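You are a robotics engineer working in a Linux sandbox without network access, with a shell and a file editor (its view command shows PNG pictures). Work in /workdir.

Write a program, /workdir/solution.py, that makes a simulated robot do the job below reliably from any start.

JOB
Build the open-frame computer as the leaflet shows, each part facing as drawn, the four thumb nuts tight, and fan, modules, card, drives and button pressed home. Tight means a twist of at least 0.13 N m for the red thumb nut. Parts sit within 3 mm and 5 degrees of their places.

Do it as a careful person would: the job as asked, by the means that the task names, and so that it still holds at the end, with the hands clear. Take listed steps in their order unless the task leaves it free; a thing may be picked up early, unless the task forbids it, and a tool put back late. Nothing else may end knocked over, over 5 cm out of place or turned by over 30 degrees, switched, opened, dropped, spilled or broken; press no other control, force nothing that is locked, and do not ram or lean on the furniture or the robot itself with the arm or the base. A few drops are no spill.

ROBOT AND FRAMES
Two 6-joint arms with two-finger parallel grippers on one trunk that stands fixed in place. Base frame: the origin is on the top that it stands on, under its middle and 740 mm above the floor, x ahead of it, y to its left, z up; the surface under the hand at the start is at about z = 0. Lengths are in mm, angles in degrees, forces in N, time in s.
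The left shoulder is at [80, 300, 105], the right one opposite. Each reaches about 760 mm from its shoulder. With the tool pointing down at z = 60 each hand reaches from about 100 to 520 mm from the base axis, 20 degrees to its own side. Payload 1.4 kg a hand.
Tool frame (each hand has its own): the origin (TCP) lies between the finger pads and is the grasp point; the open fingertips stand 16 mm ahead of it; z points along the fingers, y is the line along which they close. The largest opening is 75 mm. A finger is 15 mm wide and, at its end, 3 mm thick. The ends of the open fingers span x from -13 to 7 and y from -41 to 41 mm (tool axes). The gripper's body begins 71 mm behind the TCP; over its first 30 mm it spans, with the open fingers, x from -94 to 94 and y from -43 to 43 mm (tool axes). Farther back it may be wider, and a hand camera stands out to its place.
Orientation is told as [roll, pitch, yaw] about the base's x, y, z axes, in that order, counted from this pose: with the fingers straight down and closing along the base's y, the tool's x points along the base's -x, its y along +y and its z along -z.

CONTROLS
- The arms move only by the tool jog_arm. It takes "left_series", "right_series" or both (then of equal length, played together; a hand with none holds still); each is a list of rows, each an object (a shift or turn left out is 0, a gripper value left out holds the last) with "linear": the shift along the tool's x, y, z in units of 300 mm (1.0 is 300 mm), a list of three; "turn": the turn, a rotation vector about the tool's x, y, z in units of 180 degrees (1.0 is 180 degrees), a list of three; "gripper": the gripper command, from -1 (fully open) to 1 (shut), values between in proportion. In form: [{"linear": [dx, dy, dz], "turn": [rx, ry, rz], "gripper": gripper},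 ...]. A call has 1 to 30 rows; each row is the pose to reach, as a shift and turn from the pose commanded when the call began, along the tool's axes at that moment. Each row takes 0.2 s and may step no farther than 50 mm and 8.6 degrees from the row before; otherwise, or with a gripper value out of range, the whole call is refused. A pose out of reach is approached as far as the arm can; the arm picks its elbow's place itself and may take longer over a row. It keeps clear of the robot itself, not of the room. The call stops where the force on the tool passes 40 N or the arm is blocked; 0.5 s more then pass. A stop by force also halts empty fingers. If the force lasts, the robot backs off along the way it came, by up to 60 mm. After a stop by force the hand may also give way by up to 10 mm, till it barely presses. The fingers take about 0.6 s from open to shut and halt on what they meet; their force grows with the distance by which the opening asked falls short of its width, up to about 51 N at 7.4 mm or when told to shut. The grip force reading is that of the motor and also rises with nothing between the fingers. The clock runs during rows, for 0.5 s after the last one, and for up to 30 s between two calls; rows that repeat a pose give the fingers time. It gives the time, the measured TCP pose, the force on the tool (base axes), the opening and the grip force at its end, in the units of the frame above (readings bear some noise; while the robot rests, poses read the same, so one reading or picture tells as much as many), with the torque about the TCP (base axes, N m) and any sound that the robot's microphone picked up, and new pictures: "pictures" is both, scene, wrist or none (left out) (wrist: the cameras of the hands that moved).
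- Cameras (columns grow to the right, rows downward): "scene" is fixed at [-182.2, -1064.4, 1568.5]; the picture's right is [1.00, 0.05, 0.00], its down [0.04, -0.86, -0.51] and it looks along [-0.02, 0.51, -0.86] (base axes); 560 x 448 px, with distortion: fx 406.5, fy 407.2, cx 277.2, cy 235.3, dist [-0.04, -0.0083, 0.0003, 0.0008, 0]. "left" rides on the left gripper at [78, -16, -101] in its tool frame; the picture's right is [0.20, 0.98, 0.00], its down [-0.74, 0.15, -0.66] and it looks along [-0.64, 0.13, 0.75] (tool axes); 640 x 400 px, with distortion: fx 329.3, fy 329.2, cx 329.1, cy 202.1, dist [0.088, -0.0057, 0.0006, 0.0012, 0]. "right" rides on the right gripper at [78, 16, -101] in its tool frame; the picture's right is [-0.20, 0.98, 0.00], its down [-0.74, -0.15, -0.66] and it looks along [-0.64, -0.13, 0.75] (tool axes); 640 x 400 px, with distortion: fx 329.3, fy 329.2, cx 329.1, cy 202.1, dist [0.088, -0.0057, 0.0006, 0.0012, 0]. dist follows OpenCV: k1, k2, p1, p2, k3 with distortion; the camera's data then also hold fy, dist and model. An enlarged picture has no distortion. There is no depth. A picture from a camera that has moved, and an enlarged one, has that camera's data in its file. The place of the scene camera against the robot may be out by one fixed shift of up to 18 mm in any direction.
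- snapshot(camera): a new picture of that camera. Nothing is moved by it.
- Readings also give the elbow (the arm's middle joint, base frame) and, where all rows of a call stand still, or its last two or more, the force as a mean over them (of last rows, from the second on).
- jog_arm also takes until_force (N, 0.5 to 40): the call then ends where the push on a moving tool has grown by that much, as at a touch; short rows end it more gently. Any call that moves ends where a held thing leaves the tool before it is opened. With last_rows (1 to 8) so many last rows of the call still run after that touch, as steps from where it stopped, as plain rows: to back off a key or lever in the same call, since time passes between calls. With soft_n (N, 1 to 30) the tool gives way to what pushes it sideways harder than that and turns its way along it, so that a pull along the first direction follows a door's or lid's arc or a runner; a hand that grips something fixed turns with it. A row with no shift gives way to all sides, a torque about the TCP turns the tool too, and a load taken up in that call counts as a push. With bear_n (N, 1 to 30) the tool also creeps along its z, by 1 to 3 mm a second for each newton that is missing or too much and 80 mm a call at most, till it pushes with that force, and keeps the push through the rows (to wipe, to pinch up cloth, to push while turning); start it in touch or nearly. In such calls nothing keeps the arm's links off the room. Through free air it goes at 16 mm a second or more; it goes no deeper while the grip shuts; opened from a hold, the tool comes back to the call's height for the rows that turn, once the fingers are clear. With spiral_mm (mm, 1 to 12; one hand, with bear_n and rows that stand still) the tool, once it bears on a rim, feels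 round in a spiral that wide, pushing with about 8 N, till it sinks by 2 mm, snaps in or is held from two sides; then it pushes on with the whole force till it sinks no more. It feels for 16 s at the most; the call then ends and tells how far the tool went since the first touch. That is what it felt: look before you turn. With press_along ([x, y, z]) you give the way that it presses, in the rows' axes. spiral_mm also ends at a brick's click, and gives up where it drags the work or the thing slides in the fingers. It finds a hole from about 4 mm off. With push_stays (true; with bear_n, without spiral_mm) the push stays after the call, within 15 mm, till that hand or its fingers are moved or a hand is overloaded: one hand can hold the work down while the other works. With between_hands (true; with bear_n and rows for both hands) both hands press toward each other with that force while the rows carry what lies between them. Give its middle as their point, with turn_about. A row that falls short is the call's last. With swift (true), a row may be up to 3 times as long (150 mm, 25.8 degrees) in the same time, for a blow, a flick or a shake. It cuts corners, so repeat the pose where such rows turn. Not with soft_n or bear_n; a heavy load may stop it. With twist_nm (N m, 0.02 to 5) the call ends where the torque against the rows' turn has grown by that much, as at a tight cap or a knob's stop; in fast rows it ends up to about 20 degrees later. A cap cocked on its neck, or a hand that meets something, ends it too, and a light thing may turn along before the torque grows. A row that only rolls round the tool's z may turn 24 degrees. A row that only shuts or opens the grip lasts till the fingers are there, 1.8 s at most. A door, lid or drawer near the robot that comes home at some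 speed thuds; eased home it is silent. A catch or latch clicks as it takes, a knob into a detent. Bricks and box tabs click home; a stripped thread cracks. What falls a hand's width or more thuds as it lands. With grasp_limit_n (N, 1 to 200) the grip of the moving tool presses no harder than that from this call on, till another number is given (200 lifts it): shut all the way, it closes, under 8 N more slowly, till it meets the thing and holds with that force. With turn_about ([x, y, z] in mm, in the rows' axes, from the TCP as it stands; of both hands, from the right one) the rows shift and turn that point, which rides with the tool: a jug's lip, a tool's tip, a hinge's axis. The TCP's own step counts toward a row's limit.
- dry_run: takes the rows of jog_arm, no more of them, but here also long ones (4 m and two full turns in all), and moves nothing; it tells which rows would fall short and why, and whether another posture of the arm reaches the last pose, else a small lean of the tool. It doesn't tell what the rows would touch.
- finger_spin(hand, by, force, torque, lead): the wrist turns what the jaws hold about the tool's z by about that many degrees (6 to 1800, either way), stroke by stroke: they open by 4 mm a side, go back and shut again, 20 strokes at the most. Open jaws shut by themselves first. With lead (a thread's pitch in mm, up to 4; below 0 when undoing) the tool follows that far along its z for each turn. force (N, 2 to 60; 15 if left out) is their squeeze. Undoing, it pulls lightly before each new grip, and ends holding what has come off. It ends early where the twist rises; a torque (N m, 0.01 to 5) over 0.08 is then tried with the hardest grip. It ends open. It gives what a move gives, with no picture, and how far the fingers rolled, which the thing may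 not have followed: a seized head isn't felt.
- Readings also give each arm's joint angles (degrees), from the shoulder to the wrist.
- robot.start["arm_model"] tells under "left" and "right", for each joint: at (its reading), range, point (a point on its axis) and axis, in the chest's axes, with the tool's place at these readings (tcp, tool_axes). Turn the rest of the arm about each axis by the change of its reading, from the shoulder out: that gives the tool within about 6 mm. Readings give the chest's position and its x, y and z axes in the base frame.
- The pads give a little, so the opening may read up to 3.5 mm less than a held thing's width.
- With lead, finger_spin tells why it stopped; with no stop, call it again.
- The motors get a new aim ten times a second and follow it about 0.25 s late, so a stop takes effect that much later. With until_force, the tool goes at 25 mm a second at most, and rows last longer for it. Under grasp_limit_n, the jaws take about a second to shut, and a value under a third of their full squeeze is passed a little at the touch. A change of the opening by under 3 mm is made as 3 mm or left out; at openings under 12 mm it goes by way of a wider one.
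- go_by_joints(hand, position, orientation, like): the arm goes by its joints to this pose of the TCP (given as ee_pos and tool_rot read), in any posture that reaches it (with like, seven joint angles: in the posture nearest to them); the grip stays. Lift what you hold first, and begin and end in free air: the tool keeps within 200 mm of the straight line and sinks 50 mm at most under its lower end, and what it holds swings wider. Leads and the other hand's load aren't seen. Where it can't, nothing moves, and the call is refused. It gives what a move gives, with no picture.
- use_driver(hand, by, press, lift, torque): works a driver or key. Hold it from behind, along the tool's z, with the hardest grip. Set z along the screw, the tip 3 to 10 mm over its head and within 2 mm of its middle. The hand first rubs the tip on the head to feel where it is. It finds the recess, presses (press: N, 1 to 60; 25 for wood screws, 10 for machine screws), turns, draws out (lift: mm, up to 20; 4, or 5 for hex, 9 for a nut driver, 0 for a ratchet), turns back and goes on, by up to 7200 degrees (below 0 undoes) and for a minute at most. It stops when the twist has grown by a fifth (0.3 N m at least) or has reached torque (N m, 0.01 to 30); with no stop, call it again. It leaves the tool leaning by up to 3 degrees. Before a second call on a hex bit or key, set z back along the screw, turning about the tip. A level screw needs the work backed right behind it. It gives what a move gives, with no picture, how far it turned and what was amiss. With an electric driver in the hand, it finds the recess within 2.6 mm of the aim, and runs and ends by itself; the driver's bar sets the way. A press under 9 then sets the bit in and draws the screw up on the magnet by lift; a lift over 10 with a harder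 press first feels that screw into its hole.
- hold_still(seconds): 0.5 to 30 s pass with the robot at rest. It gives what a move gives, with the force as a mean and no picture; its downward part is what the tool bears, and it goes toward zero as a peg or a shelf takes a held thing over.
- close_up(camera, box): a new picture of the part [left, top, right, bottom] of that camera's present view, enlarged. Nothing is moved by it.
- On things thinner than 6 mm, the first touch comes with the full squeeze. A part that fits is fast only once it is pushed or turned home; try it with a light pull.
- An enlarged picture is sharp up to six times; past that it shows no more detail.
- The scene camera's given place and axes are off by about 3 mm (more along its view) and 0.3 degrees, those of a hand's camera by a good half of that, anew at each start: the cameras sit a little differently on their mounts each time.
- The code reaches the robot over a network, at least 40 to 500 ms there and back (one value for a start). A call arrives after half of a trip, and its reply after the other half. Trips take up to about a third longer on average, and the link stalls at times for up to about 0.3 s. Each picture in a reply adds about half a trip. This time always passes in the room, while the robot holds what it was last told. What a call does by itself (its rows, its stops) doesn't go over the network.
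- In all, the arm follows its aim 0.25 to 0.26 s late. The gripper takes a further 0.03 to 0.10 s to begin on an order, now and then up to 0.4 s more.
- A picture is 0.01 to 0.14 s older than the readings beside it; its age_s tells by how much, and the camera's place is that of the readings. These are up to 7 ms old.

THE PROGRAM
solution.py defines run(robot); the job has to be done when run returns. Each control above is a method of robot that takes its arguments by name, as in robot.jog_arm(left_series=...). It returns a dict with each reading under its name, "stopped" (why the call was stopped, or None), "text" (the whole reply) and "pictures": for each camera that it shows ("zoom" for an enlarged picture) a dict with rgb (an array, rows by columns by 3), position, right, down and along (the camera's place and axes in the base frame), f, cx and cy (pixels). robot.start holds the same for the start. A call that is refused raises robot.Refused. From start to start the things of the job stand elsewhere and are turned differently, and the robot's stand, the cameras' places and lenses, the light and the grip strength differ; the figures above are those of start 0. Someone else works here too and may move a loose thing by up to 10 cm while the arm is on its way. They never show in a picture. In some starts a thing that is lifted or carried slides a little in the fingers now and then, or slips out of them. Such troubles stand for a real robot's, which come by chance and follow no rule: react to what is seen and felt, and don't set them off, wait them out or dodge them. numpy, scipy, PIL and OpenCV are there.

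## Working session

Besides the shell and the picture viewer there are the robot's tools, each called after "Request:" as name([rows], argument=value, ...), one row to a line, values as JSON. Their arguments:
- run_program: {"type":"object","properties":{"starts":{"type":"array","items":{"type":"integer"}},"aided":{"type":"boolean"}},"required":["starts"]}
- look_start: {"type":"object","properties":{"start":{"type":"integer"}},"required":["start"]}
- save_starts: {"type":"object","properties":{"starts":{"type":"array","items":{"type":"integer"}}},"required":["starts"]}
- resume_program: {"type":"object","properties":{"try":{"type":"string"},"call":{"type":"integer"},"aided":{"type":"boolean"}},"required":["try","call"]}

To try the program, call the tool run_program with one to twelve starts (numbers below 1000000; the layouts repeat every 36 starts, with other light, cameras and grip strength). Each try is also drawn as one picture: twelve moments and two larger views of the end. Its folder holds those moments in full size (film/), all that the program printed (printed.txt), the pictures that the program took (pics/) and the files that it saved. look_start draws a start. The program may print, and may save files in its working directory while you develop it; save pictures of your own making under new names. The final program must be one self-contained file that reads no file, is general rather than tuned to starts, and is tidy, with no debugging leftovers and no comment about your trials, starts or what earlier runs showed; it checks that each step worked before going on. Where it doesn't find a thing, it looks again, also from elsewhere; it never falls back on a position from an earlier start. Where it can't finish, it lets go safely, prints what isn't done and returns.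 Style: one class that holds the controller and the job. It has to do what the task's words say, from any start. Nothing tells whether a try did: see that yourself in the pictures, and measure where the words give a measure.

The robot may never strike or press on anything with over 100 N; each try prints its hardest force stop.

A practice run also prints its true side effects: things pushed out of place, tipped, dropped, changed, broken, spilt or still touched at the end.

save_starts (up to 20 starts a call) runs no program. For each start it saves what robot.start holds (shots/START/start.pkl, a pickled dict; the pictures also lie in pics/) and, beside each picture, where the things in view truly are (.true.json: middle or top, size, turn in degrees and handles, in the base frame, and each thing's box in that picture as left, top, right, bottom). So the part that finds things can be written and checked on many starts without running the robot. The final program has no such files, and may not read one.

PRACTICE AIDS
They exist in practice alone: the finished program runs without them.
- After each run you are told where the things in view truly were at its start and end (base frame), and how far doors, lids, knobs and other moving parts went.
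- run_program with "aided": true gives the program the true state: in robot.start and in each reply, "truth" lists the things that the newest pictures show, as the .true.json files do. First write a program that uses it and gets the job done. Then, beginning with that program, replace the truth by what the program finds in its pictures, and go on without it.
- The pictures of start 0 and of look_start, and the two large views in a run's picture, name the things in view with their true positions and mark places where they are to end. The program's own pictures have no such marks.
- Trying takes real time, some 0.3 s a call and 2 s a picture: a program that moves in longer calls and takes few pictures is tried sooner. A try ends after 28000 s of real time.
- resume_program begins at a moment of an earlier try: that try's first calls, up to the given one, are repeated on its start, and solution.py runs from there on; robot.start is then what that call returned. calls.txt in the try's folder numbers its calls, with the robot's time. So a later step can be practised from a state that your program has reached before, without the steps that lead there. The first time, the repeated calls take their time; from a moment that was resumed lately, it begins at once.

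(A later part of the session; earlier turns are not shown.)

```bash
cd /workdir; cat src/j_job.py; cat src/h_hand.py
```

```text
    # ------------------------------------------------------------ the job

    def secure(self, thing, host, seat):
        """Makes a thing fast that has been put into its seat, and checks that it sits right."""
        part = PARTS[thing.kind]

        def sits():
            step = self.offset(thing, host, seat)
            rise = step[2] - part.rest + (thing.kind == 'chip') * 19 * norm(step[3:5])
            slant = 9 if part.round or part.snaps else 4
            return norm(step[:2]) < 3 and step[2] > -3.5 and rise < 2 and norm(step[3:5]) < slant * DEG

        thing.placed = self.snapped or sits()
        for _ in range(2):
            arm = None if thing.placed else self.overlook(thing.T[:3, 3], 150)
            if arm is not None:
                turn = at(yaw=self.offset(thing, host, seat)[5] / -DEG)
                self.look(arm, self.hosts())
                resting = pose(level(thing.T @ turn)[:3, :3], apply(host.T @ seat, (0, 0, part.rest)))
                self.restart(thing, resting, spread(1, 1.5))
                thing.placed = self.inspect(arm, thing, 30, self.hosts()) and sits()
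        need(thing.placed, 'it does not sit right')
        if thing.kind == 'nut':
            self.tighten(thing, host, seat)
        elif part.snaps and not self.snapped:
            plainly_home = self.press_home(thing) and part.rest > 4 and norm(self.offset(thing, host, seat)[:3]) < 1
            thing.placed = self.snapped or plainly_home
            need(thing.placed, 'it does not snap in')

    def recover(self):
        """Frees the hands after a mishap, and sets the planner against the grips that led to it."""
        for arm, k in self.holds:
            grips = PARTS[self.current.kind].grips
            alike = np.exp(-norm(grips[:, :3, 3] - grips[k, :3, 3]) / 20
                           - norm((grips - grips[k])[:, :3, :3].reshape(-1, 9)))
            self.current.shunned = self.current.shunned + 2 * np.outer([arm.side > 0, arm.side < 0], alike)
        self.holds = []
        for arm in self.arms:
            self.cov += self.upset(None, arm) / 2
            if arm.held is not None and arm.held.placed:
                self.release(arm)
            elif arm.held is None and not arm.parked:
                self.set_fingers(arm, arm.width + 4 * (arm.width > 3), grasp_limit_n=200)
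                self.withdraw(arm, 25)

    def doubt(self, thing, trouble):
        """Has a thing sought anew that may be held the wrong way up, or that does not show in its seat."""
        if thing.holder is not None and thing.kind in UPTURNED:
            self.lay_down(thing.holder)
        elif thing.placed and trouble == 'it is not where it was seen':
            thing.placed = False
            self.forget(thing)

    def install(self, kind, host_kind, seat):
        """One step of the leaflet, begun anew whenever something goes wrong. Returns what is amiss, or None."""
        self.current, self.holds, self.handled, troubles = None, [], False, []
        while len(troubles) < 20 and troubles.count('it cannot be found') < 3:
            self.leeway = max(LEEWAY - 3 * sum('reach' in trouble or 'room' in trouble for trouble in troubles), 1)
            try:
                if troubles:
                    self.recover()
                if len(troubles) % 5 == 0 and among(self.current, self.things):
                    self.doubt(self.current, troubles[-1])
                self.search([kind, host_kind])
                self.allow_sliding()
                host, loose = self.all_of(host_kind), [thing for thing in self.all_of(kind) if not thing.placed]
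                if self.current is None or not self.current.placed:
                    need(host and loose, 'it cannot be found')
                    held = [thing for thing in loose if thing.holder is not None]
                    self.insert(self.bring(held or loose, host[0].T @ seat), host[0], seat)
                self.secure(self.current, host[0], seat)
                return None
            except (RuntimeError, ValueError) as trouble:
                troubles.append(str(trouble))
                print(f'{kind}: {trouble}')
        return troubles[-1]

    def finish(self):
        """Puts back what a hand still holds, or else lays it on the table, and takes the hands clear."""
        for arm, attempt in itertools.product(self.arms, range(4)):
            try:
                if arm.held is not None and arm.held.placed:
                    self.release(arm)
                elif arm.held is not None and attempt == 0:
                    self.put_down(arm.held, arm.held.origin)
                elif arm.held is not None:
                    self.lay_down(arm)
                self.park(arm)
                if not arm.parked:
                    self.withdraw(arm, 25)
            except (RuntimeError, ValueError) as trouble:
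                print(f'{arm.name} hand: {trouble}')

    def build(self):
        self.begin()
        for number, (kind, host_kind, seat) in enumerate(STEPS):
            amiss = self.install(kind, host_kind, seat)
            if amiss is not None:
                print(f'Stopped at the {kind}: {amiss}. Not done:', ', '.join(step[0] for step in STEPS[number:]))
                break
        else:
            print('The computer is built.')
        self.finish()
    # ------------------------------------------------------------ taking and putting

    def by_size(self):
        return sorted((thing for thing in self.things if thing.kind != 'leaflet'),
                      key=lambda thing: -thing.shape.radius)

    def hosts(self):
        return [thing for thing in self.things if thing.kind in HOSTS and thing.placed]

    def inspect(self, arm, thing, wider=0., beside=()):
        """Looks closely at a thing. Returns whether it was made out."""
        middle = apply(self.where(thing), thing.shape.middle)
        return thing.kind in self.look(arm, [*beside, thing], middle, 2 * thing.shape.radius + 30 + wider, thing)

    def withdraw(self, arm, distance):
        """Backs the hand off along its fingers, even where its commanded pose isn't known."""
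        if arm.synced:
            self.slide(arm, self.tool(arm) @ at(z=-distance), 8)
        else:
            rows = [dict(linear=[0, 0, -back / 300]) for back in np.linspace(4, distance + 5, 6).tolist()]
            self.call('jog_arm', **{arm.name + '_series': rows})
            arm.cmd, arm.parked = arm.read, False

    def straddle(self, arm, width, in_air):
        """Sets the fingertips down on the ledge round the chip's lid, which is too low to grip by sight alone.
        Returns whether the lid is between them."""
        self.set_fingers(arm, width + .9)
        if arm.width < width + 3:
            if in_air:
                self.slide(arm, self.tool(arm) @ at(z=4.5), 2)
            else:
                self.dip(arm, DOWN, 5.5)
            self.set_fingers(arm, width - 3.5)
        return abs(arm.width - width) < 1.8

    def grasp(self, arm, thing, k, askew=None):
        """Shuts the fingers on a thing that rests somewhere or that the other hand holds."""
        part, giver = PARTS[thing.kind], thing.holder
        grip, width = part.grips[k], self.opening(thing, part.widths[k], thing.placed)
        beside = self.hosts() if thing.placed else []

        def tool(back):
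            return self.where(thing) @ (grip if askew is None else askew) @ at(z=-back)

        need(self.travel(arm, self.solve(arm, tool(BACK)), width, [self.solve(arm, tool(-2))]), 'no way to it')
        self.set_fingers(arm, width)
        self.look(arm, self.by_size(), subject=thing)
        if not (self.inspect(arm, thing, 15, beside) or self.inspect(arm, thing, 90, beside)):
            if giver is None and not thing.placed:
                self.forget(thing)
            raise RuntimeError('it is not where it was seen')
        self.slide(arm, tool(20))
        self.inspect(arm, thing, 0, beside)
        self.settle(arm, EYE, tool(20), [2, 1.2, 4, 2, 2, 2])
        short = 2 * (thing.kind == 'chip' and not part.rescue[k])
        for _ in range(2):
            self.slide(arm, tool(short), 5)
            self.inspect(arm, thing, 0, beside)
            self.settle(arm, EYE, tool(short), [1, .6 if short else 1, 1.5, 1.5, 3, 2])
            self.note('poised', arm, tool(short))
            if np.all(np.abs(between(self.tool(arm), tool(short))[:3]) < [3.5, 4, 4.5 - short]):
                if part.rescue[k] and not part.round and giver is None:
                    self.dip(arm, DOWN, 3)
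                if not short or self.straddle(arm, part.widths[k], giver is not None):
                    self.set_fingers(arm, 0)
                break
        self.note('shut', arm, tool(0))
        if abs(arm.width - part.widths[k] + 1.2) > (1 if short else 3.5):
            self.set_fingers(arm, width)
            self.withdraw(arm, BACK)
            raise RuntimeError('the fingers missed it')
        pads = at(z=PAD)
        slip = between(pads, inv(self.tool(arm)) @ tool(0) @ pads) * [1, 0, not short, 0, 1, 0]
        T = nudge(pads, slip) @ inv(grip @ pads)
        A = adjoint(inv(T) @ pads)
        arm.held, arm.grip, self.handled = thing, k, True
        self.restart(thing, T, A @ spread([1, .4, 1], [1, 2.5, 1]) @ A.T, arm)
        if giver is not None:
            giver.held = None
            self.set_fingers(giver, self.opening(thing, part.widths[giver.grip]))
            self.withdraw(giver, BACK)

    def hangs(self, arm, stand, height):
        """Whether a stand has come up so far with the thing that was drawn out of it."""
        view = self.take(arm, stand.T[:3, 3], 2 * stand.shape.radius + 30)
        guesses = [(at(z=z) @ stand.T, spread([3, 3, 1.5], [1 + z / 8, 1 + z / 8, 2])) for z in (0, height)]
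        fits = [fit(view, stand.shape, inv(self.camera(arm)) @ T, cov, self.scene(view, stand), self.rng)
                for T, cov in guesses]
        down, up = (0 if found is None else found.score * found.good for found in fits)
        self.note('hangs', arm, (down, up))
        return up > max(down - .1, .5)

    def pick(self, arm, thing, k):
        """Takes a thing up. A slab is set upright first, or the groove of its light stand jams on it."""
        part = PARTS[thing.kind]
        self.park(self.partner(arm))
        thing.origin = thing.T
        self.grasp(arm, thing, k, self.outset(thing)[1](int(arm.side < 0), k)[1])
        rest = self.where(thing)
        stands = [stand for stand in self.all_of(thing.kind + '_stand')
                  if part.snaps and rest[2, 2] > .9 and norm(stand.T[:3, 3] - rest[:3, 3]) < 40]
        for slant in (0, 4, -4):
            if stands:
                self.slide(arm, at(z=rest[2, 3]) @ level(rest) @ at(**{part.yields: slant}) @ inv(thing.T), 3, 0)
            self.slide(arm, at(z=part.rise + 5) @ self.tool(arm), 6)
            self.inspect(arm, thing)
            if not any(self.hangs(arm, stand, self.where(thing)[2, 3] - rest[2, 3]) for stand in stands):
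                break

    def hand_over(self, thing, arm, k):
        """Passes a held thing on to this arm."""
        giver = thing.holder
        T, cost = self.meeting(thing, *(k, giver.grip)[::arm.side])
        need(cost < np.inf, 'the hands cannot meet')
        q = self.solve(giver, T @ inv(thing.T))
        if self.clearance(giver, q, giver.width, self.obstacles(giver), self.load(giver))[0] < 25:
            self.park(arm)
        need(self.travel(giver, q), 'no way to the other hand')
        self.inspect(giver, thing)
        self.grasp(arm, thing, k)
        self.inspect(giver, thing)
        self.inspect(arm, thing)

    def release(self, arm):
        """Opens the fingers and backs off."""
        thing, arm.held = arm.held, None
        self.restart(thing, self.where(thing), spread(1, 1.5))
        self.set_fingers(arm, self.opening(thing, PARTS[thing.kind].widths[arm.grip], True))
        self.withdraw(arm, BACK)

    def facing(self, thing, goal):
        """The turn of the goal that suits the grip with which a thing is held."""
        costs, crowded = self.station(thing, goal, True)
        hold = int(thing.holder.side < 0), thing.holder.grip
        need(costs[hold] < np.inf and crowded(*hold)[0] < np.inf, 'its place is out of reach with this grip')
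        return crowded(*hold)[1]

    def put_down(self, thing, spot):
        arm, spot = thing.holder, spot @ self.facing(thing, spot)
        self.park(self.partner(arm))
        above = at(z=PARTS[thing.kind].rise + 10) @ spot @ inv(thing.T)
        need(self.travel(arm, self.solve(arm, above)), 'no way to the table')
        self.look(arm, self.by_size(), subject=thing)
        self.slide(arm, at(z=6) @ spot @ inv(thing.T), 5)
        self.dip(arm, thing.T, self.where(thing)[2, 3] - spot[2, 3] + 6)
        self.release(arm)
        self.restart(thing, level(thing.T), spread([2, 2, .3], [.15, .15, 3]))
        self.inspect(arm, thing, 15)

    def lay_down(self, arm):
        """Lowers what a hand holds onto a free place on the table and lets go. The thing is then sought anew."""
        self.park(self.partner(arm))
        thing, tool = arm.held, self.tool(arm)
        lie = pose(((tool if tool[2, 2] < -.6 else DOWN) @ thing.T)[:3, :3])
        hull = apply(lie, thing.shape.hull)
        lie[:3, 3] = -hull[:, 0].mean(), -hull[:, 1].mean(), -hull[:, 2].min()
        room, tools = self.obstacles(arm), self.free_spots(thing, lie) @ lie @ inv(thing.T)
        costs = self.reach_cost(arm, tools, 40) + self.rng.uniform(0, 5, len(tools))
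        (k,), cost = cheapest(costs, lambda k: self.crowding(arm, tools[k], arm.width + 8, room))
        need(cost < np.inf and self.travel(arm, self.solve(arm, at(z=40) @ tools[k])), 'there is no place to let go')
        self.slide(arm, tools[k], 5)
        self.release(arm)
        self.forget(thing)

    def move_aside(self, thing):
        """Lays a thing that has fallen awkwardly down elsewhere or, if it cannot be taken, gives up its place."""
        costs, crowded = self.outset(thing)
        (side, k), cost = cheapest(costs, lambda *hold: crowded(*hold)[0])
        if cost < np.inf and thing.T[2, 2] < .7:
            self.pick(self.arms[side], thing, k)
            self.lay_down(self.arms[side])
        else:
            self.forget(thing)

    def bring(self, things, goal):
        """Takes one of these things in a grip with which it can be put at the goal."""
        for _ in range(3):
            way, thing = self.best_way(things, goal)
            self.note('way', way, thing)
            if way.cost == np.inf and thing.holder is None:
                self.move_aside(thing)
            need(way.cost < np.inf, 'it is out of reach')
            self.current, self.holds, things = thing, way.holds, [thing]
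            if thing.holder is None:
                self.pick(way.holds[0][0], thing, way.holds[0][1])
            for arm, k in way.holds[1:]:
                self.hand_over(thing, arm, k)
            if way.spot is None:
                return thing
            self.put_down(thing, way.spot)
        raise RuntimeError('no grip suits its place')

    # ------------------------------------------------------------ fitting parts

    def offset(self, thing, host, seat):
        """The step from a seat, turned as suits the thing, to the thing."""
        steps = [between(self.where(host) @ seat @ turn, self.where(thing)) for turn in PARTS[thing.kind].turns]
        return min(steps, key=lambda step: abs(step[5]))

    def press(self, arm, force, sideways=(0, 0, 0)):
        """Pushes a held thing down, and then also sideways, with a growing force, and eases off again."""
        start, q, point = arm.cmd, self.joints(arm), self.where(arm.held)[:3, 3]
        down, aside = force * self.thrust(arm, q, point), self.thrust(arm, q, point, sideways)
        shares = [(min(step / (3 if np.any(sideways) else 6), 1), np.clip(step / 5 - .4, 0, 1))
                  for step in range(1, 13)]
        self.drive(arm, [np.clip(start + a * down + b * aside, LOW, HIGH) for a, b in shares] + [start] * 3)

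    def insert(self, thing, host, seat):
        """Guides a held thing into its seat while both cameras look on, and pushes it home if the grip is central."""
        arm, part, partner = thing.holder, PARTS[thing.kind], self.partner(thing.holder)
        seat, size = seat @ self.facing(thing, self.where(host) @ seat), 2 * thing.shape.radius + 30
        allowed = [.45, .45, 1, 1.8, 1.8, 1e3 if part.round else .5 / thing.shape.radius / DEG]
        mouth = mouth_height(thing.kind, seat)

        def goal(height):
            return self.where(host) @ seat @ at(z=height)

        def height():
            return between(goal(0), self.where(thing))[2]

        def on_rim():
            return height() > mouth - .7

        def check(wider=0):
            point = goal(height() / 2 + mouth / 2)[:3, 3]
            return [self.look(eye, self.hosts() + [thing], point, size + wider, thing) for eye in eyes]

        def in_sight():
            """Whether the frame or the board shows from afar and closely, and to a camera that can place the thing."""
            wide, close = [self.look(eye, self.by_size(), subject=thing) for eye in eyes], check(30)
            linked = any(seen & HOSTS and (eye is arm or thing.kind in seen)
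                         for eye, seen in zip(eyes, map(set.union, wide, close)))
            return linked and set.union(*wide) & set.union(*close) & HOSTS

        def align():
            self.slide(arm, goal(mouth + 6) @ inv(thing.T), 5)
            for _ in range(4):
                check()
                above = height() - mouth
                if not 3 < above < 10:
                    self.dip(arm, thing.T, above - 6)
                if not self.settle(arm, thing.T, goal(mouth - 1) @ pose(p=bias), allowed, True, 4) and 3 < above < 10:
                    break

        def feel():
            """Touching the rim tells how far a small thing is from the camera; then it is pushed toward the hole."""
            if part.round and self.reply[arm.name + '_force'][2] > 3:
                sight = self.where(thing)[:3, 3] - self.camera(arm)[:3, 3]
                shift = sight / max(-sight[2], norm(sight) / 2) * np.clip(height() - mouth - .3, 0, 2.5)
                thing.T = thing.T @ pose(p=shift @ self.where(thing)[:3, :3])
            way = (goal(height()) - self.where(thing))[:3, 3] + self.rng.normal(0, [.2, .2, 0])
            self.press(arm, 3.5, 2.2 * way / norm(way))

        def stuck():
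            return on_rim() or part.snaps and height() > part.rest + 6

        def lower():
            for _ in range(8 * (not on_rim())):
                before = height()
                if before > part.rest + 1:
                    self.slide(arm, goal(max(before - 12, part.rest - 3)) @ inv(thing.T), 4, 0)
                if height() > before - 2:
                    break

        def loosely_in():
            step = between(goal(part.rest), self.where(thing))
            return -3.5 - part.rest < step[2] < min(3, (mouth - part.rest) / 2.2) and norm(step[:2]) < 2.5

        self.park(partner)
        need(self.travel(arm, self.solve(arm, goal(mouth + 18) @ inv(thing.T))), 'no way to its place')
        self.snapped, self.aim = False, (thing, goal)
        central, bias = norm(apply(inv(thing.T), (0, 0, PAD))[:2]) < 13, np.zeros(3)
        for attempt in range(5):
            if not arm.synced:
                self.sync(arm)
            if attempt in (0, 2):
                watching = self.watch(partner, goal(mouth + 5)[:3, 3], thing, spread(allowed[:3], allowed[3:]))
                eyes = [arm, partner] if watching else [arm]
            if not in_sight():
                self.slide(arm, at(z=50) @ self.tool(arm))
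                self.follow_frame()
                raise RuntimeError('the frame is not where it was seen')
            align()
            self.note('settled', arm)
            self.dip(arm, thing.T, height() - mouth + 8)
            check()
            self.note('dipped', arm)
            missed = between(goal(height()), self.where(thing))[:3]
            lower()
            for _ in range(2):
                if stuck():
                    feel()
                    check()
                    self.note('felt', arm)
                    lower()
            if stuck():
                bias = np.clip(bias - np.clip(.3 * missed, -.6, .6), -1.5, 1.5)
                continue
            for force in (part.push, part.push + 5)[:1 + part.snaps] if central or not part.snaps else [5]:
                if arm.synced and not self.snapped:
                    self.press(arm, force)
            check()
            self.note('down', arm)
            if self.snapped and not on_rim() or loosely_in() and (attempt > 0 or not (central and part.snaps)):
                self.release(arm)
                thing.placed = True
                check(20)
                self.note('released', arm)
                return
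        self.slide(arm, goal(mouth + 18) @ inv(thing.T), 5)
        raise RuntimeError('it does not go in')

    def press_home(self, thing):
        """Takes a thing that is loose in its seat by the middle and pushes it home. Returns whether it is made out."""
        part = PARTS[thing.kind]
        costs, crowded = self.station(thing, thing.T, True)
        (side, k), cost = cheapest(costs + 10 * part.costs, lambda *hold: crowded(*hold)[0])
        need(cost < np.inf, 'it cannot be pressed home')
        arm = self.arms[side]
        thing.T = thing.T @ crowded(side, k)[1]
        self.park(self.partner(arm))
        self.grasp(arm, thing, k)
        self.note('regrip', arm)
        self.dip(arm, thing.T, 3)
        self.press(arm, part.push + 3)
        self.release(arm)
        return self.inspect(arm, thing, 20, self.hosts())
```

```bash
cd /workdir; cat src/f_find.py
```

```text
    # ------------------------------------------------------------ finding the parts

    def missing(self):
        return list(KIT - Counter(thing.kind for thing in self.things))

    def read_colours(self, view):
        """Judges the view's colours against the table's. Returns whether the table's colour is known."""
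        def meets_table(sight):
            down = sight @ camera[:3, :3].T
            return on_table(camera[:3, 3] - down * camera[2, 3] / np.minimum(down[:, 2:], -1e-3))

        arm, camera = view.arm, self.camera(view.arm)
        view.open = view.valid & ~pixel_mask(view, lambda sight: cast(self.scene(view)[:2], sight, view.up)[1] >= 0)
        view.unexplained = view.open & pixel_mask(view, meets_table)
        tones = np.log(cv2.GaussianBlur(view.rgb.astype(np.float32), (0, 0), .6) + 10) @ OPPONENT.T.astype(np.float32)
        wood = tones[view.unexplained & (tones[..., 1] > .12) & (tones[..., 2] > .2)]
        if len(wood) > 5000:
            arm.woods.append(np.median(wood, 0))
        if arm.woods:
            view.maps = colour_maps(tones - np.median(arm.woods[-1:] * (len(arm.woods) // 2) + arm.woods, 0))
        return bool(arm.woods)

    def examine(self, view, sighting, place, turn=EYE):
        """Fits the edges of a part that has been spotted. The fit's merit is 0 unless it is convincing."""
        sought, T, back = sighting.sought, sighting.T, inv(self.camera(view.arm))
        model, W = SHAPES[sought.kind], T @ place @ turn
        flat = pose(T[:3, :3], W[:3, 3])
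        H, eye, A = self.sensitivity(view.arm, flat), inv(back @ flat)[:3, 3], adjoint(inv(W) @ flat)
        doubt = np.sqrt(np.diag(H @ self.cov @ H.T))
        tilt = np.array(TILT.get(sought.kind, (.15, .15))) + 4 * sighting.raised
        depth = doubt[2] / norm(eye) + .04 * sighting.raised
        shifts = np.eye(3) * (.05 * model.radius + 1.5) ** 2 + np.outer(eye, eye) * depth ** 2
        cov = A @ block_diag(shifts, np.diag((np.r_[tilt + .4, 5] * DEG + doubt[3:]) ** 2)) @ A.T
        others = self.scene(view)[:2] + [(one, back @ T @ there) for one, there in sought.members if there is not place]
        found = fit(view, model, back @ W, cov, others, self.rng)
        self.note('spotted', view, (sought.kind, sighting.agreement, found, W))
        merit = 0 if found is None or found.count < 15 else found.score * sighting.agreement
        if merit < CONVINCING or not found.good or found.score < .42:
            self.hints += [Record(kind=sought.kind, merit=merit, point=W[:3, 3])] * bool(merit > .7 * CONVINCING)
            return Record(merit=0.)
        found.merit, found.cov = merit, cov
        found.freedom = A @ spread([40, 40, .4 + 20 * sighting.raised], [*tilt * (1 + sighting.raised), 15]) @ A.T
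        return found

    def recognise(self, view, sighting, place):
        """Takes a spotted part whose edges fit for a known thing or a new one. Returns the thing, or None."""
        arm, kind, W, stand = view.arm, sighting.sought.kind, sighting.T @ place, sighting.sought.stand
        turns = PARTS[kind].turns if kind in PARTS else [EYE]
        unmatched = [thing for thing in self.all_of(kind) if thing.holder is None and not among(thing, view.matched)]
        known, turn = min(unmatched, key=lambda thing: norm(thing.T[:3, 3] - W[:3, 3]), default=None), EYE
        if known is not None and W[2, 2] >= .7:
            turn = min(turns, key=lambda turn: norm(between(known.T, W @ turn)[3:]))
        found = self.examine(view, sighting, place, turn)
        if not found.merit:
            return None
        if known is not None:
            prior, H = self.expect(arm, known)
            step, room = between(prior, found.M), H @ self.cov @ H.T + inv(found.info + inv(found.cov)) + spread(.7, .5)
            step[5] *= len(turns) < 5
            if step @ inv(room) @ step > 35:
                if norm(step[:3]) < 18 + .1 * known.shape.radius and norm(step[3:]) < 12 * DEG:
                    self.cov += self.upset(None if known.placed else known, arm)
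                else:
                    known = None
        if known is None:
            known = self.add_thing(kind, W @ turn, found.freedom)
        self.learn(view, known, found)
        known.merit, known.stand = min(known.merit + found.merit, 1.2), stand and (stand, place)
        return known

    def explain(self, view, camera, members):
        """Keeps the search off the part of a view that these shapes fill."""
        hull = np.concatenate([apply(inv(camera) @ T, model.hull) for model, T in members])
        if hull[:, 2].max() > 20:
            outline = cv2.convexHull(project(view, hull[hull[:, 2] > 20]).astype(np.int32))
            view.unexplained &= cv2.fillConvexPoly(np.zeros(view.open.shape, np.uint8), outline, 1) == 0

    def discover(self, view, patterns, patience=2, known=()):
        """Finds things in a wide view by their colours, apart from those that are known."""
        if not self.read_colours(view):
            return
        view.matched = []
        for thing in known:
            self.explain(view, self.camera(view.arm), [(thing.shape, thing.T)])
        for kind in dict.fromkeys(sought.kind for sought in patterns):
            camera, found, failed = self.camera(view.arm), [], []
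            sightings = [one for sought in patterns if sought.kind == kind
                         for one in spot(view, camera, sought, self.rng)]
            for sighting in sorted(sightings, key=lambda one: -one.agreement):
                sought, T, count = sighting.sought, sighting.T, len(view.matched)
                steps = [between(T, other) for other, tried in failed if tried is sought]
                steps = [step for step in steps if abs(step[5]) < .3 or sought.radius < 25]
                if sighting.agreement < .45 or len(failed) >= patience:
                    break
                if (any(norm(between(T, other)[:3]) < 1.2 * sought.radius for other, _ in found)
                        or any(norm(step[:3]) < .15 * sought.radius for step in steps)):
                    continue
                for place in sought.places:
                    sighting.T = level(self.camera(view.arm) @ inv(camera) @ T)
                    view.matched += filter(None, [self.recognise(view, sighting, place)])
                (found if len(view.matched) > count else failed).append((T, sought))
                if len(view.matched) > count:
                    self.explain(view, camera, [(model, T @ place) for model, place in sought.members])
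            self.weed(view, kind)

    def seek(self, view, kind, patterns):
        """Looks for a part that has gone astray, however and on whatever it has come to rest."""
        def vacant(sighting):
            return [place for place in sighting.sought.places
                    if all(norm((sighting.T @ place - self.where(thing))[:3, 3]) > 13 for thing in view.matched)]

        if not self.read_colours(view):
            return
        camera, view.matched = self.camera(view.arm), self.all_of(kind)
        view.maps[DARK] *= 1 - .5 * pixel_mask(view, lambda sight: cast(self.scene(view), sight, view.up)[2].max(1) < 55)
        for thing in view.matched:
            self.explain(view, camera, [(thing.shape, self.where(thing))])
        sightings = [one for sought in patterns + FALLEN + TUMBLED * self.handled if sought.kind == kind
                     for raised in (False, True)[:1 + (not sought.stand)]
                     for one in spot(view, camera, sought, self.rng, raised)[:3] if one.agreement > .4 and vacant(one)]
        fits = [self.examine(view, one, vacant(one)[0]) for one in sightings]
        if any(fitted.merit for fitted in fits):
            best, fitted = max(zip(sightings, fits), key=lambda pair: pair[1].merit * (1 - .15 * pair[0].raised))
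            best.T = camera @ fitted.M @ inv(best.sought.places[0]) if best.raised else best.T
            found = list(filter(None, [self.recognise(view, best, place) for place in vacant(best)]))
            if found and not self.confirm(found[0]):
                self.things = [thing for thing in self.things if not among(thing, found)]
            view.matched = self.all_of(kind)
            self.weed(view, kind)

    def confirm(self, thing):
        """Looks at a thing from elsewhere. Returns whether it is made out."""
        for _ in range(2):
            arm = self.overlook(apply(thing.T, thing.shape.middle), 150 + thing.shape.radius)
            if arm is not None:
                self.look(arm, self.by_size())
                if self.inspect(arm, thing, 30):
                    if self.handled and thing.kind in UPTURNED:
                        self.tell_side(arm, thing)
                    return True
        return False

    def tell_side(self, arm, thing):
        """Takes a thing to lie the other way up, or the chip to lie another way round, if a close view suits that."""
        def better(first, second):
            merits = [first.score, second.score] / mismatches(view, thing.shape, [first.M, second.M], others)
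            self.note('side', arm, merits)
            return second if merits[1] > 1.1 * merits[0] else first

        view = self.take(arm, apply(thing.T, thing.shape.middle), 2 * thing.shape.radius + 30)
        M, others = self.expect(arm, thing)[0], self.scene(view, thing)
        turns = [EYE, UPTURNED[thing.kind]] + [at(yaw=yaw) for yaw in SQUARE[1:] if thing.kind == 'chip']
        fits = [fit(view, thing.shape, M @ turn, spread(2, 3), others, self.rng) for turn in turns]
        best = functools.reduce(better, [one for one in fits if one and one.good] or fits[:1])
        if best is not fits[0]:
            self.restart(thing, self.camera(arm) @ best.M, spread(2, 2))
            self.measure(view, thing)

    def weed(self, view, kind):
        """Drops the least convincing things of a kind where they overlap or are too many."""
        def doubtfulness(thing):
            return -thing.merit - 9 * (thing.holder is not None or thing.placed and kind != 'frame')

        for thing in self.all_of(kind):
            X = apply(inv(self.camera(view.arm)) @ self.where(thing), thing.shape.hull)
            in_view = X[:, 2].min() > 20 and lookup(view.open, project(view, X)).mean() > .9
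            if in_view and not among(thing, view.matched):
                thing.merit *= .6
        kept = []
        for thing in sorted(self.all_of(kind), key=doubtfulness):
            apart = all(norm(self.where(thing)[:3, 3] - self.where(one)[:3, 3]) > 13 for one in kept)
            if apart and len(kept) < KIT[kind]:
                kept.append(thing)
            else:
                self.things = [one for one in self.things if one is not thing]

    def add_stands(self):
        """Puts a stand under each part that has lately been seen to rest on one."""
        for thing in [thing for thing in self.things if thing.stand]:
            (kind, place), thing.stand = thing.stand, None
            self.things = [other for other in self.things if other.kind != kind]
            self.add_thing(kind, level(thing.T @ inv(place)), spread([3, 3, .3], [.15, .15, 2]))

    def chart(self, view):
        """Adds to a map of the table where a view shows paper and where wood."""
        X = apply(inv(self.camera(view.arm)), CHART)
        paper = view.open * (view.maps[list(TONES).index('white')] - view.maps[0])
        self.paper += lookup(paper, project(view, X)) * (X[..., 2] > 20)

    def add_leaflet(self):
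        """Puts the leaflet, an obstacle, where the map shows paper along its foot and wood round it."""
        foot = np.arange(-200, 201, 10) - 96j
        probes = np.r_[foot + 8j, foot + 24j, foot - 10j,
                       [side * x - 85j for side in (-1, 1) for x in range(218, 260, 4)]]
        signs, best = np.where(np.arange(len(probes)) < 2 * len(foot), 1, -1), np.array([580., 0, -90])

        def fittest(guesses):
            points = (guesses[:, :2] @ [1, 1j])[:, None] + np.exp(1j * guesses[:, 2:] * DEG) * probes
            cells = np.stack([points.real, points.imag + 900], -1) / 5
            return guesses[(lookup(np.tanh(self.paper), cells) @ signs).argmax()]

        for reach in ([130, 600, 40], [15, 60, 5]):
            best = fittest(np.array([fittest(best + self.rng.uniform(-1, 1, (2000, 3)) * reach) for _ in range(20)]))
        self.add_thing('leaflet', at(*best[:2], 0, best[2]), spread(0, 0))

    def survey(self, arm, roll, phase=0.):
        """Sweeps the camera over the arm's half of the table and yields its views."""
        for swing in (np.arange(-100, 101, 28.5) + phase) * arm.side * np.sign(roll):
            reach = 285 - 45 * (abs(swing) > 60)
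            T = arm.home @ at(yaw=swing) @ at(reach, 0, 75, 0, -16) @ at(yaw=roll * arm.side) @ DOWN
            if self.travel(arm, self.solve(arm, T)):
                yield self.take(arm)

    def overlook(self, point, height=230):
        """Takes a camera to some place from which it looks down on a point. Returns its arm, or None."""
        for arm in sorted(self.free_arms(), key=lambda arm: norm(arm.home[:3, 3] - point) * self.rng.uniform(1, 1.3)):
            q, distance, sight = self.vantages(arm, point)
            room = self.obstacles(arm)
            costs = np.abs(distance - height) / 60 + 3 * sight[:, 2] + self.rng.random(len(q))
            for k in np.argsort(costs)[:30]:
                high = self.frames(arm, q[k])[6, 2, 3] > height / 2 + 15
                if high and self.clearance(arm, q[k], arm.width, room)[0] > 28:
                    if self.travel(arm, q[k]):
                        return arm
                    break

    def search(self, kinds):
        """Looks again till all things of these kinds are known: where one was last seen, where something like one has
        shown, and everywhere."""
        def wanted():
            return [kind for kind in self.missing() if kind in kinds]

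        def glance(point):
            arm = self.overlook(point)
            return [] if arm is None else [self.take(arm)]

        def hinted():
            for _ in range(3):
                hints = [hint for hint in self.hints if hint.kind in wanted()
                         and all(norm(self.where(thing)[:3, 3] - hint.point) > 25 for thing in self.all_of(hint.kind))]
                if hints:
                    point = max(hints, key=lambda hint: hint.merit).point
                    yield from glance(point)
                    self.hints = [hint for hint in self.hints if norm(hint.point - point) > 40]

        def views():
            for spread_out in (0, 0, 50, 80, 80, 120, 120) if self.last_seen is not None else ():
                yield from glance(np.r_[self.last_seen[:2, 3] + self.rng.normal(0, spread_out, 2), 10])
            yield from hinted()
            for arm, roll in itertools.product(self.free_arms(), (-50, 20, 95)):
                self.park(self.partner(arm))
                yield from self.survey(arm, roll, self.rng.uniform(-14, 14))
            yield from hinted()

        patterns = [sought for sought in DELIVERED + LEFT_OVER
                    if sum(thing.placed for thing in self.all_of(sought.kind)) + len(sought.places) <= KIT[sought.kind]]
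        for view in views() if wanted() else ():
            if self.last_seen is None:
                self.discover(view, patterns)
            else:
                self.seek(view, wanted()[0], patterns)
            if not wanted():
                break
        self.hints = []
        self.add_stands()

    def follow_frame(self):
        """Finds the frame again after it has been moved, and takes all that is on it along."""
        frame = self.all_of('frame')[0]
        old, load = frame.T, [thing for thing in self.things if thing.placed and thing is not frame]
        sought = pattern('frame', 'black', [at(z=PLATE_Z)], None,
                         [(thing.shape, inv(level(old)) @ thing.T) for thing in load])
        self.things = [thing for thing in self.things if not thing.placed]
        for spread_out in (0, 30, 60, 60, 90, 90):
            if self.all_of('frame'):
                break
            arm = self.overlook(old[:3, 3] + self.rng.normal(0, [spread_out, spread_out, 0]))
            if arm is not None:
                self.discover(self.take(arm), [sought], 4)
        found = self.all_of('frame')
        for thing in load if found else ():
            self.restart(thing, found[0].T @ inv(old) @ thing.T, spread(1, .5))
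        self.things += load + [frame] * (not found)

    def free_arms(self):
        return [arm for arm in self.arms if arm.held is None]

    def draw_map(self, views):
        """Goes through the views twice: first for the frame and the board, which cannot be mistaken for anything else
        while the arms' errors are still unknown, and then for the rest."""
        for first in (True, False):
            known = list(self.things)
            for view in (Record(**dict(vars(kept), blurred={})) for kept in views):
                self.note_reading(view.arm, chain(view.arm.home, view.read)[6])
                view.arm.cmd = view.cmd
                self.discover(view, [sought for sought in DELIVERED if (sought.kind in HOSTS) == first], 2, known)
                if view.arm.woods and not first:
                    self.chart(view)
        self.add_leaflet()

    def begin(self):
        for arm in self.arms:
            self.sync(arm)
            self.calibrate_mount(arm)
            self.slide(arm, at(-50, 0, 45) @ self.tool(arm), 15)
            self.set_fingers(arm, 0)
            self.park(arm)
        views = []
        for arm in self.arms:
            views += [*self.survey(arm, -85), *self.survey(arm, 85)]
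            self.park(arm)
        self.draw_map(views + [self.take(arm) for arm in self.arms])
        self.search(KIT)
```

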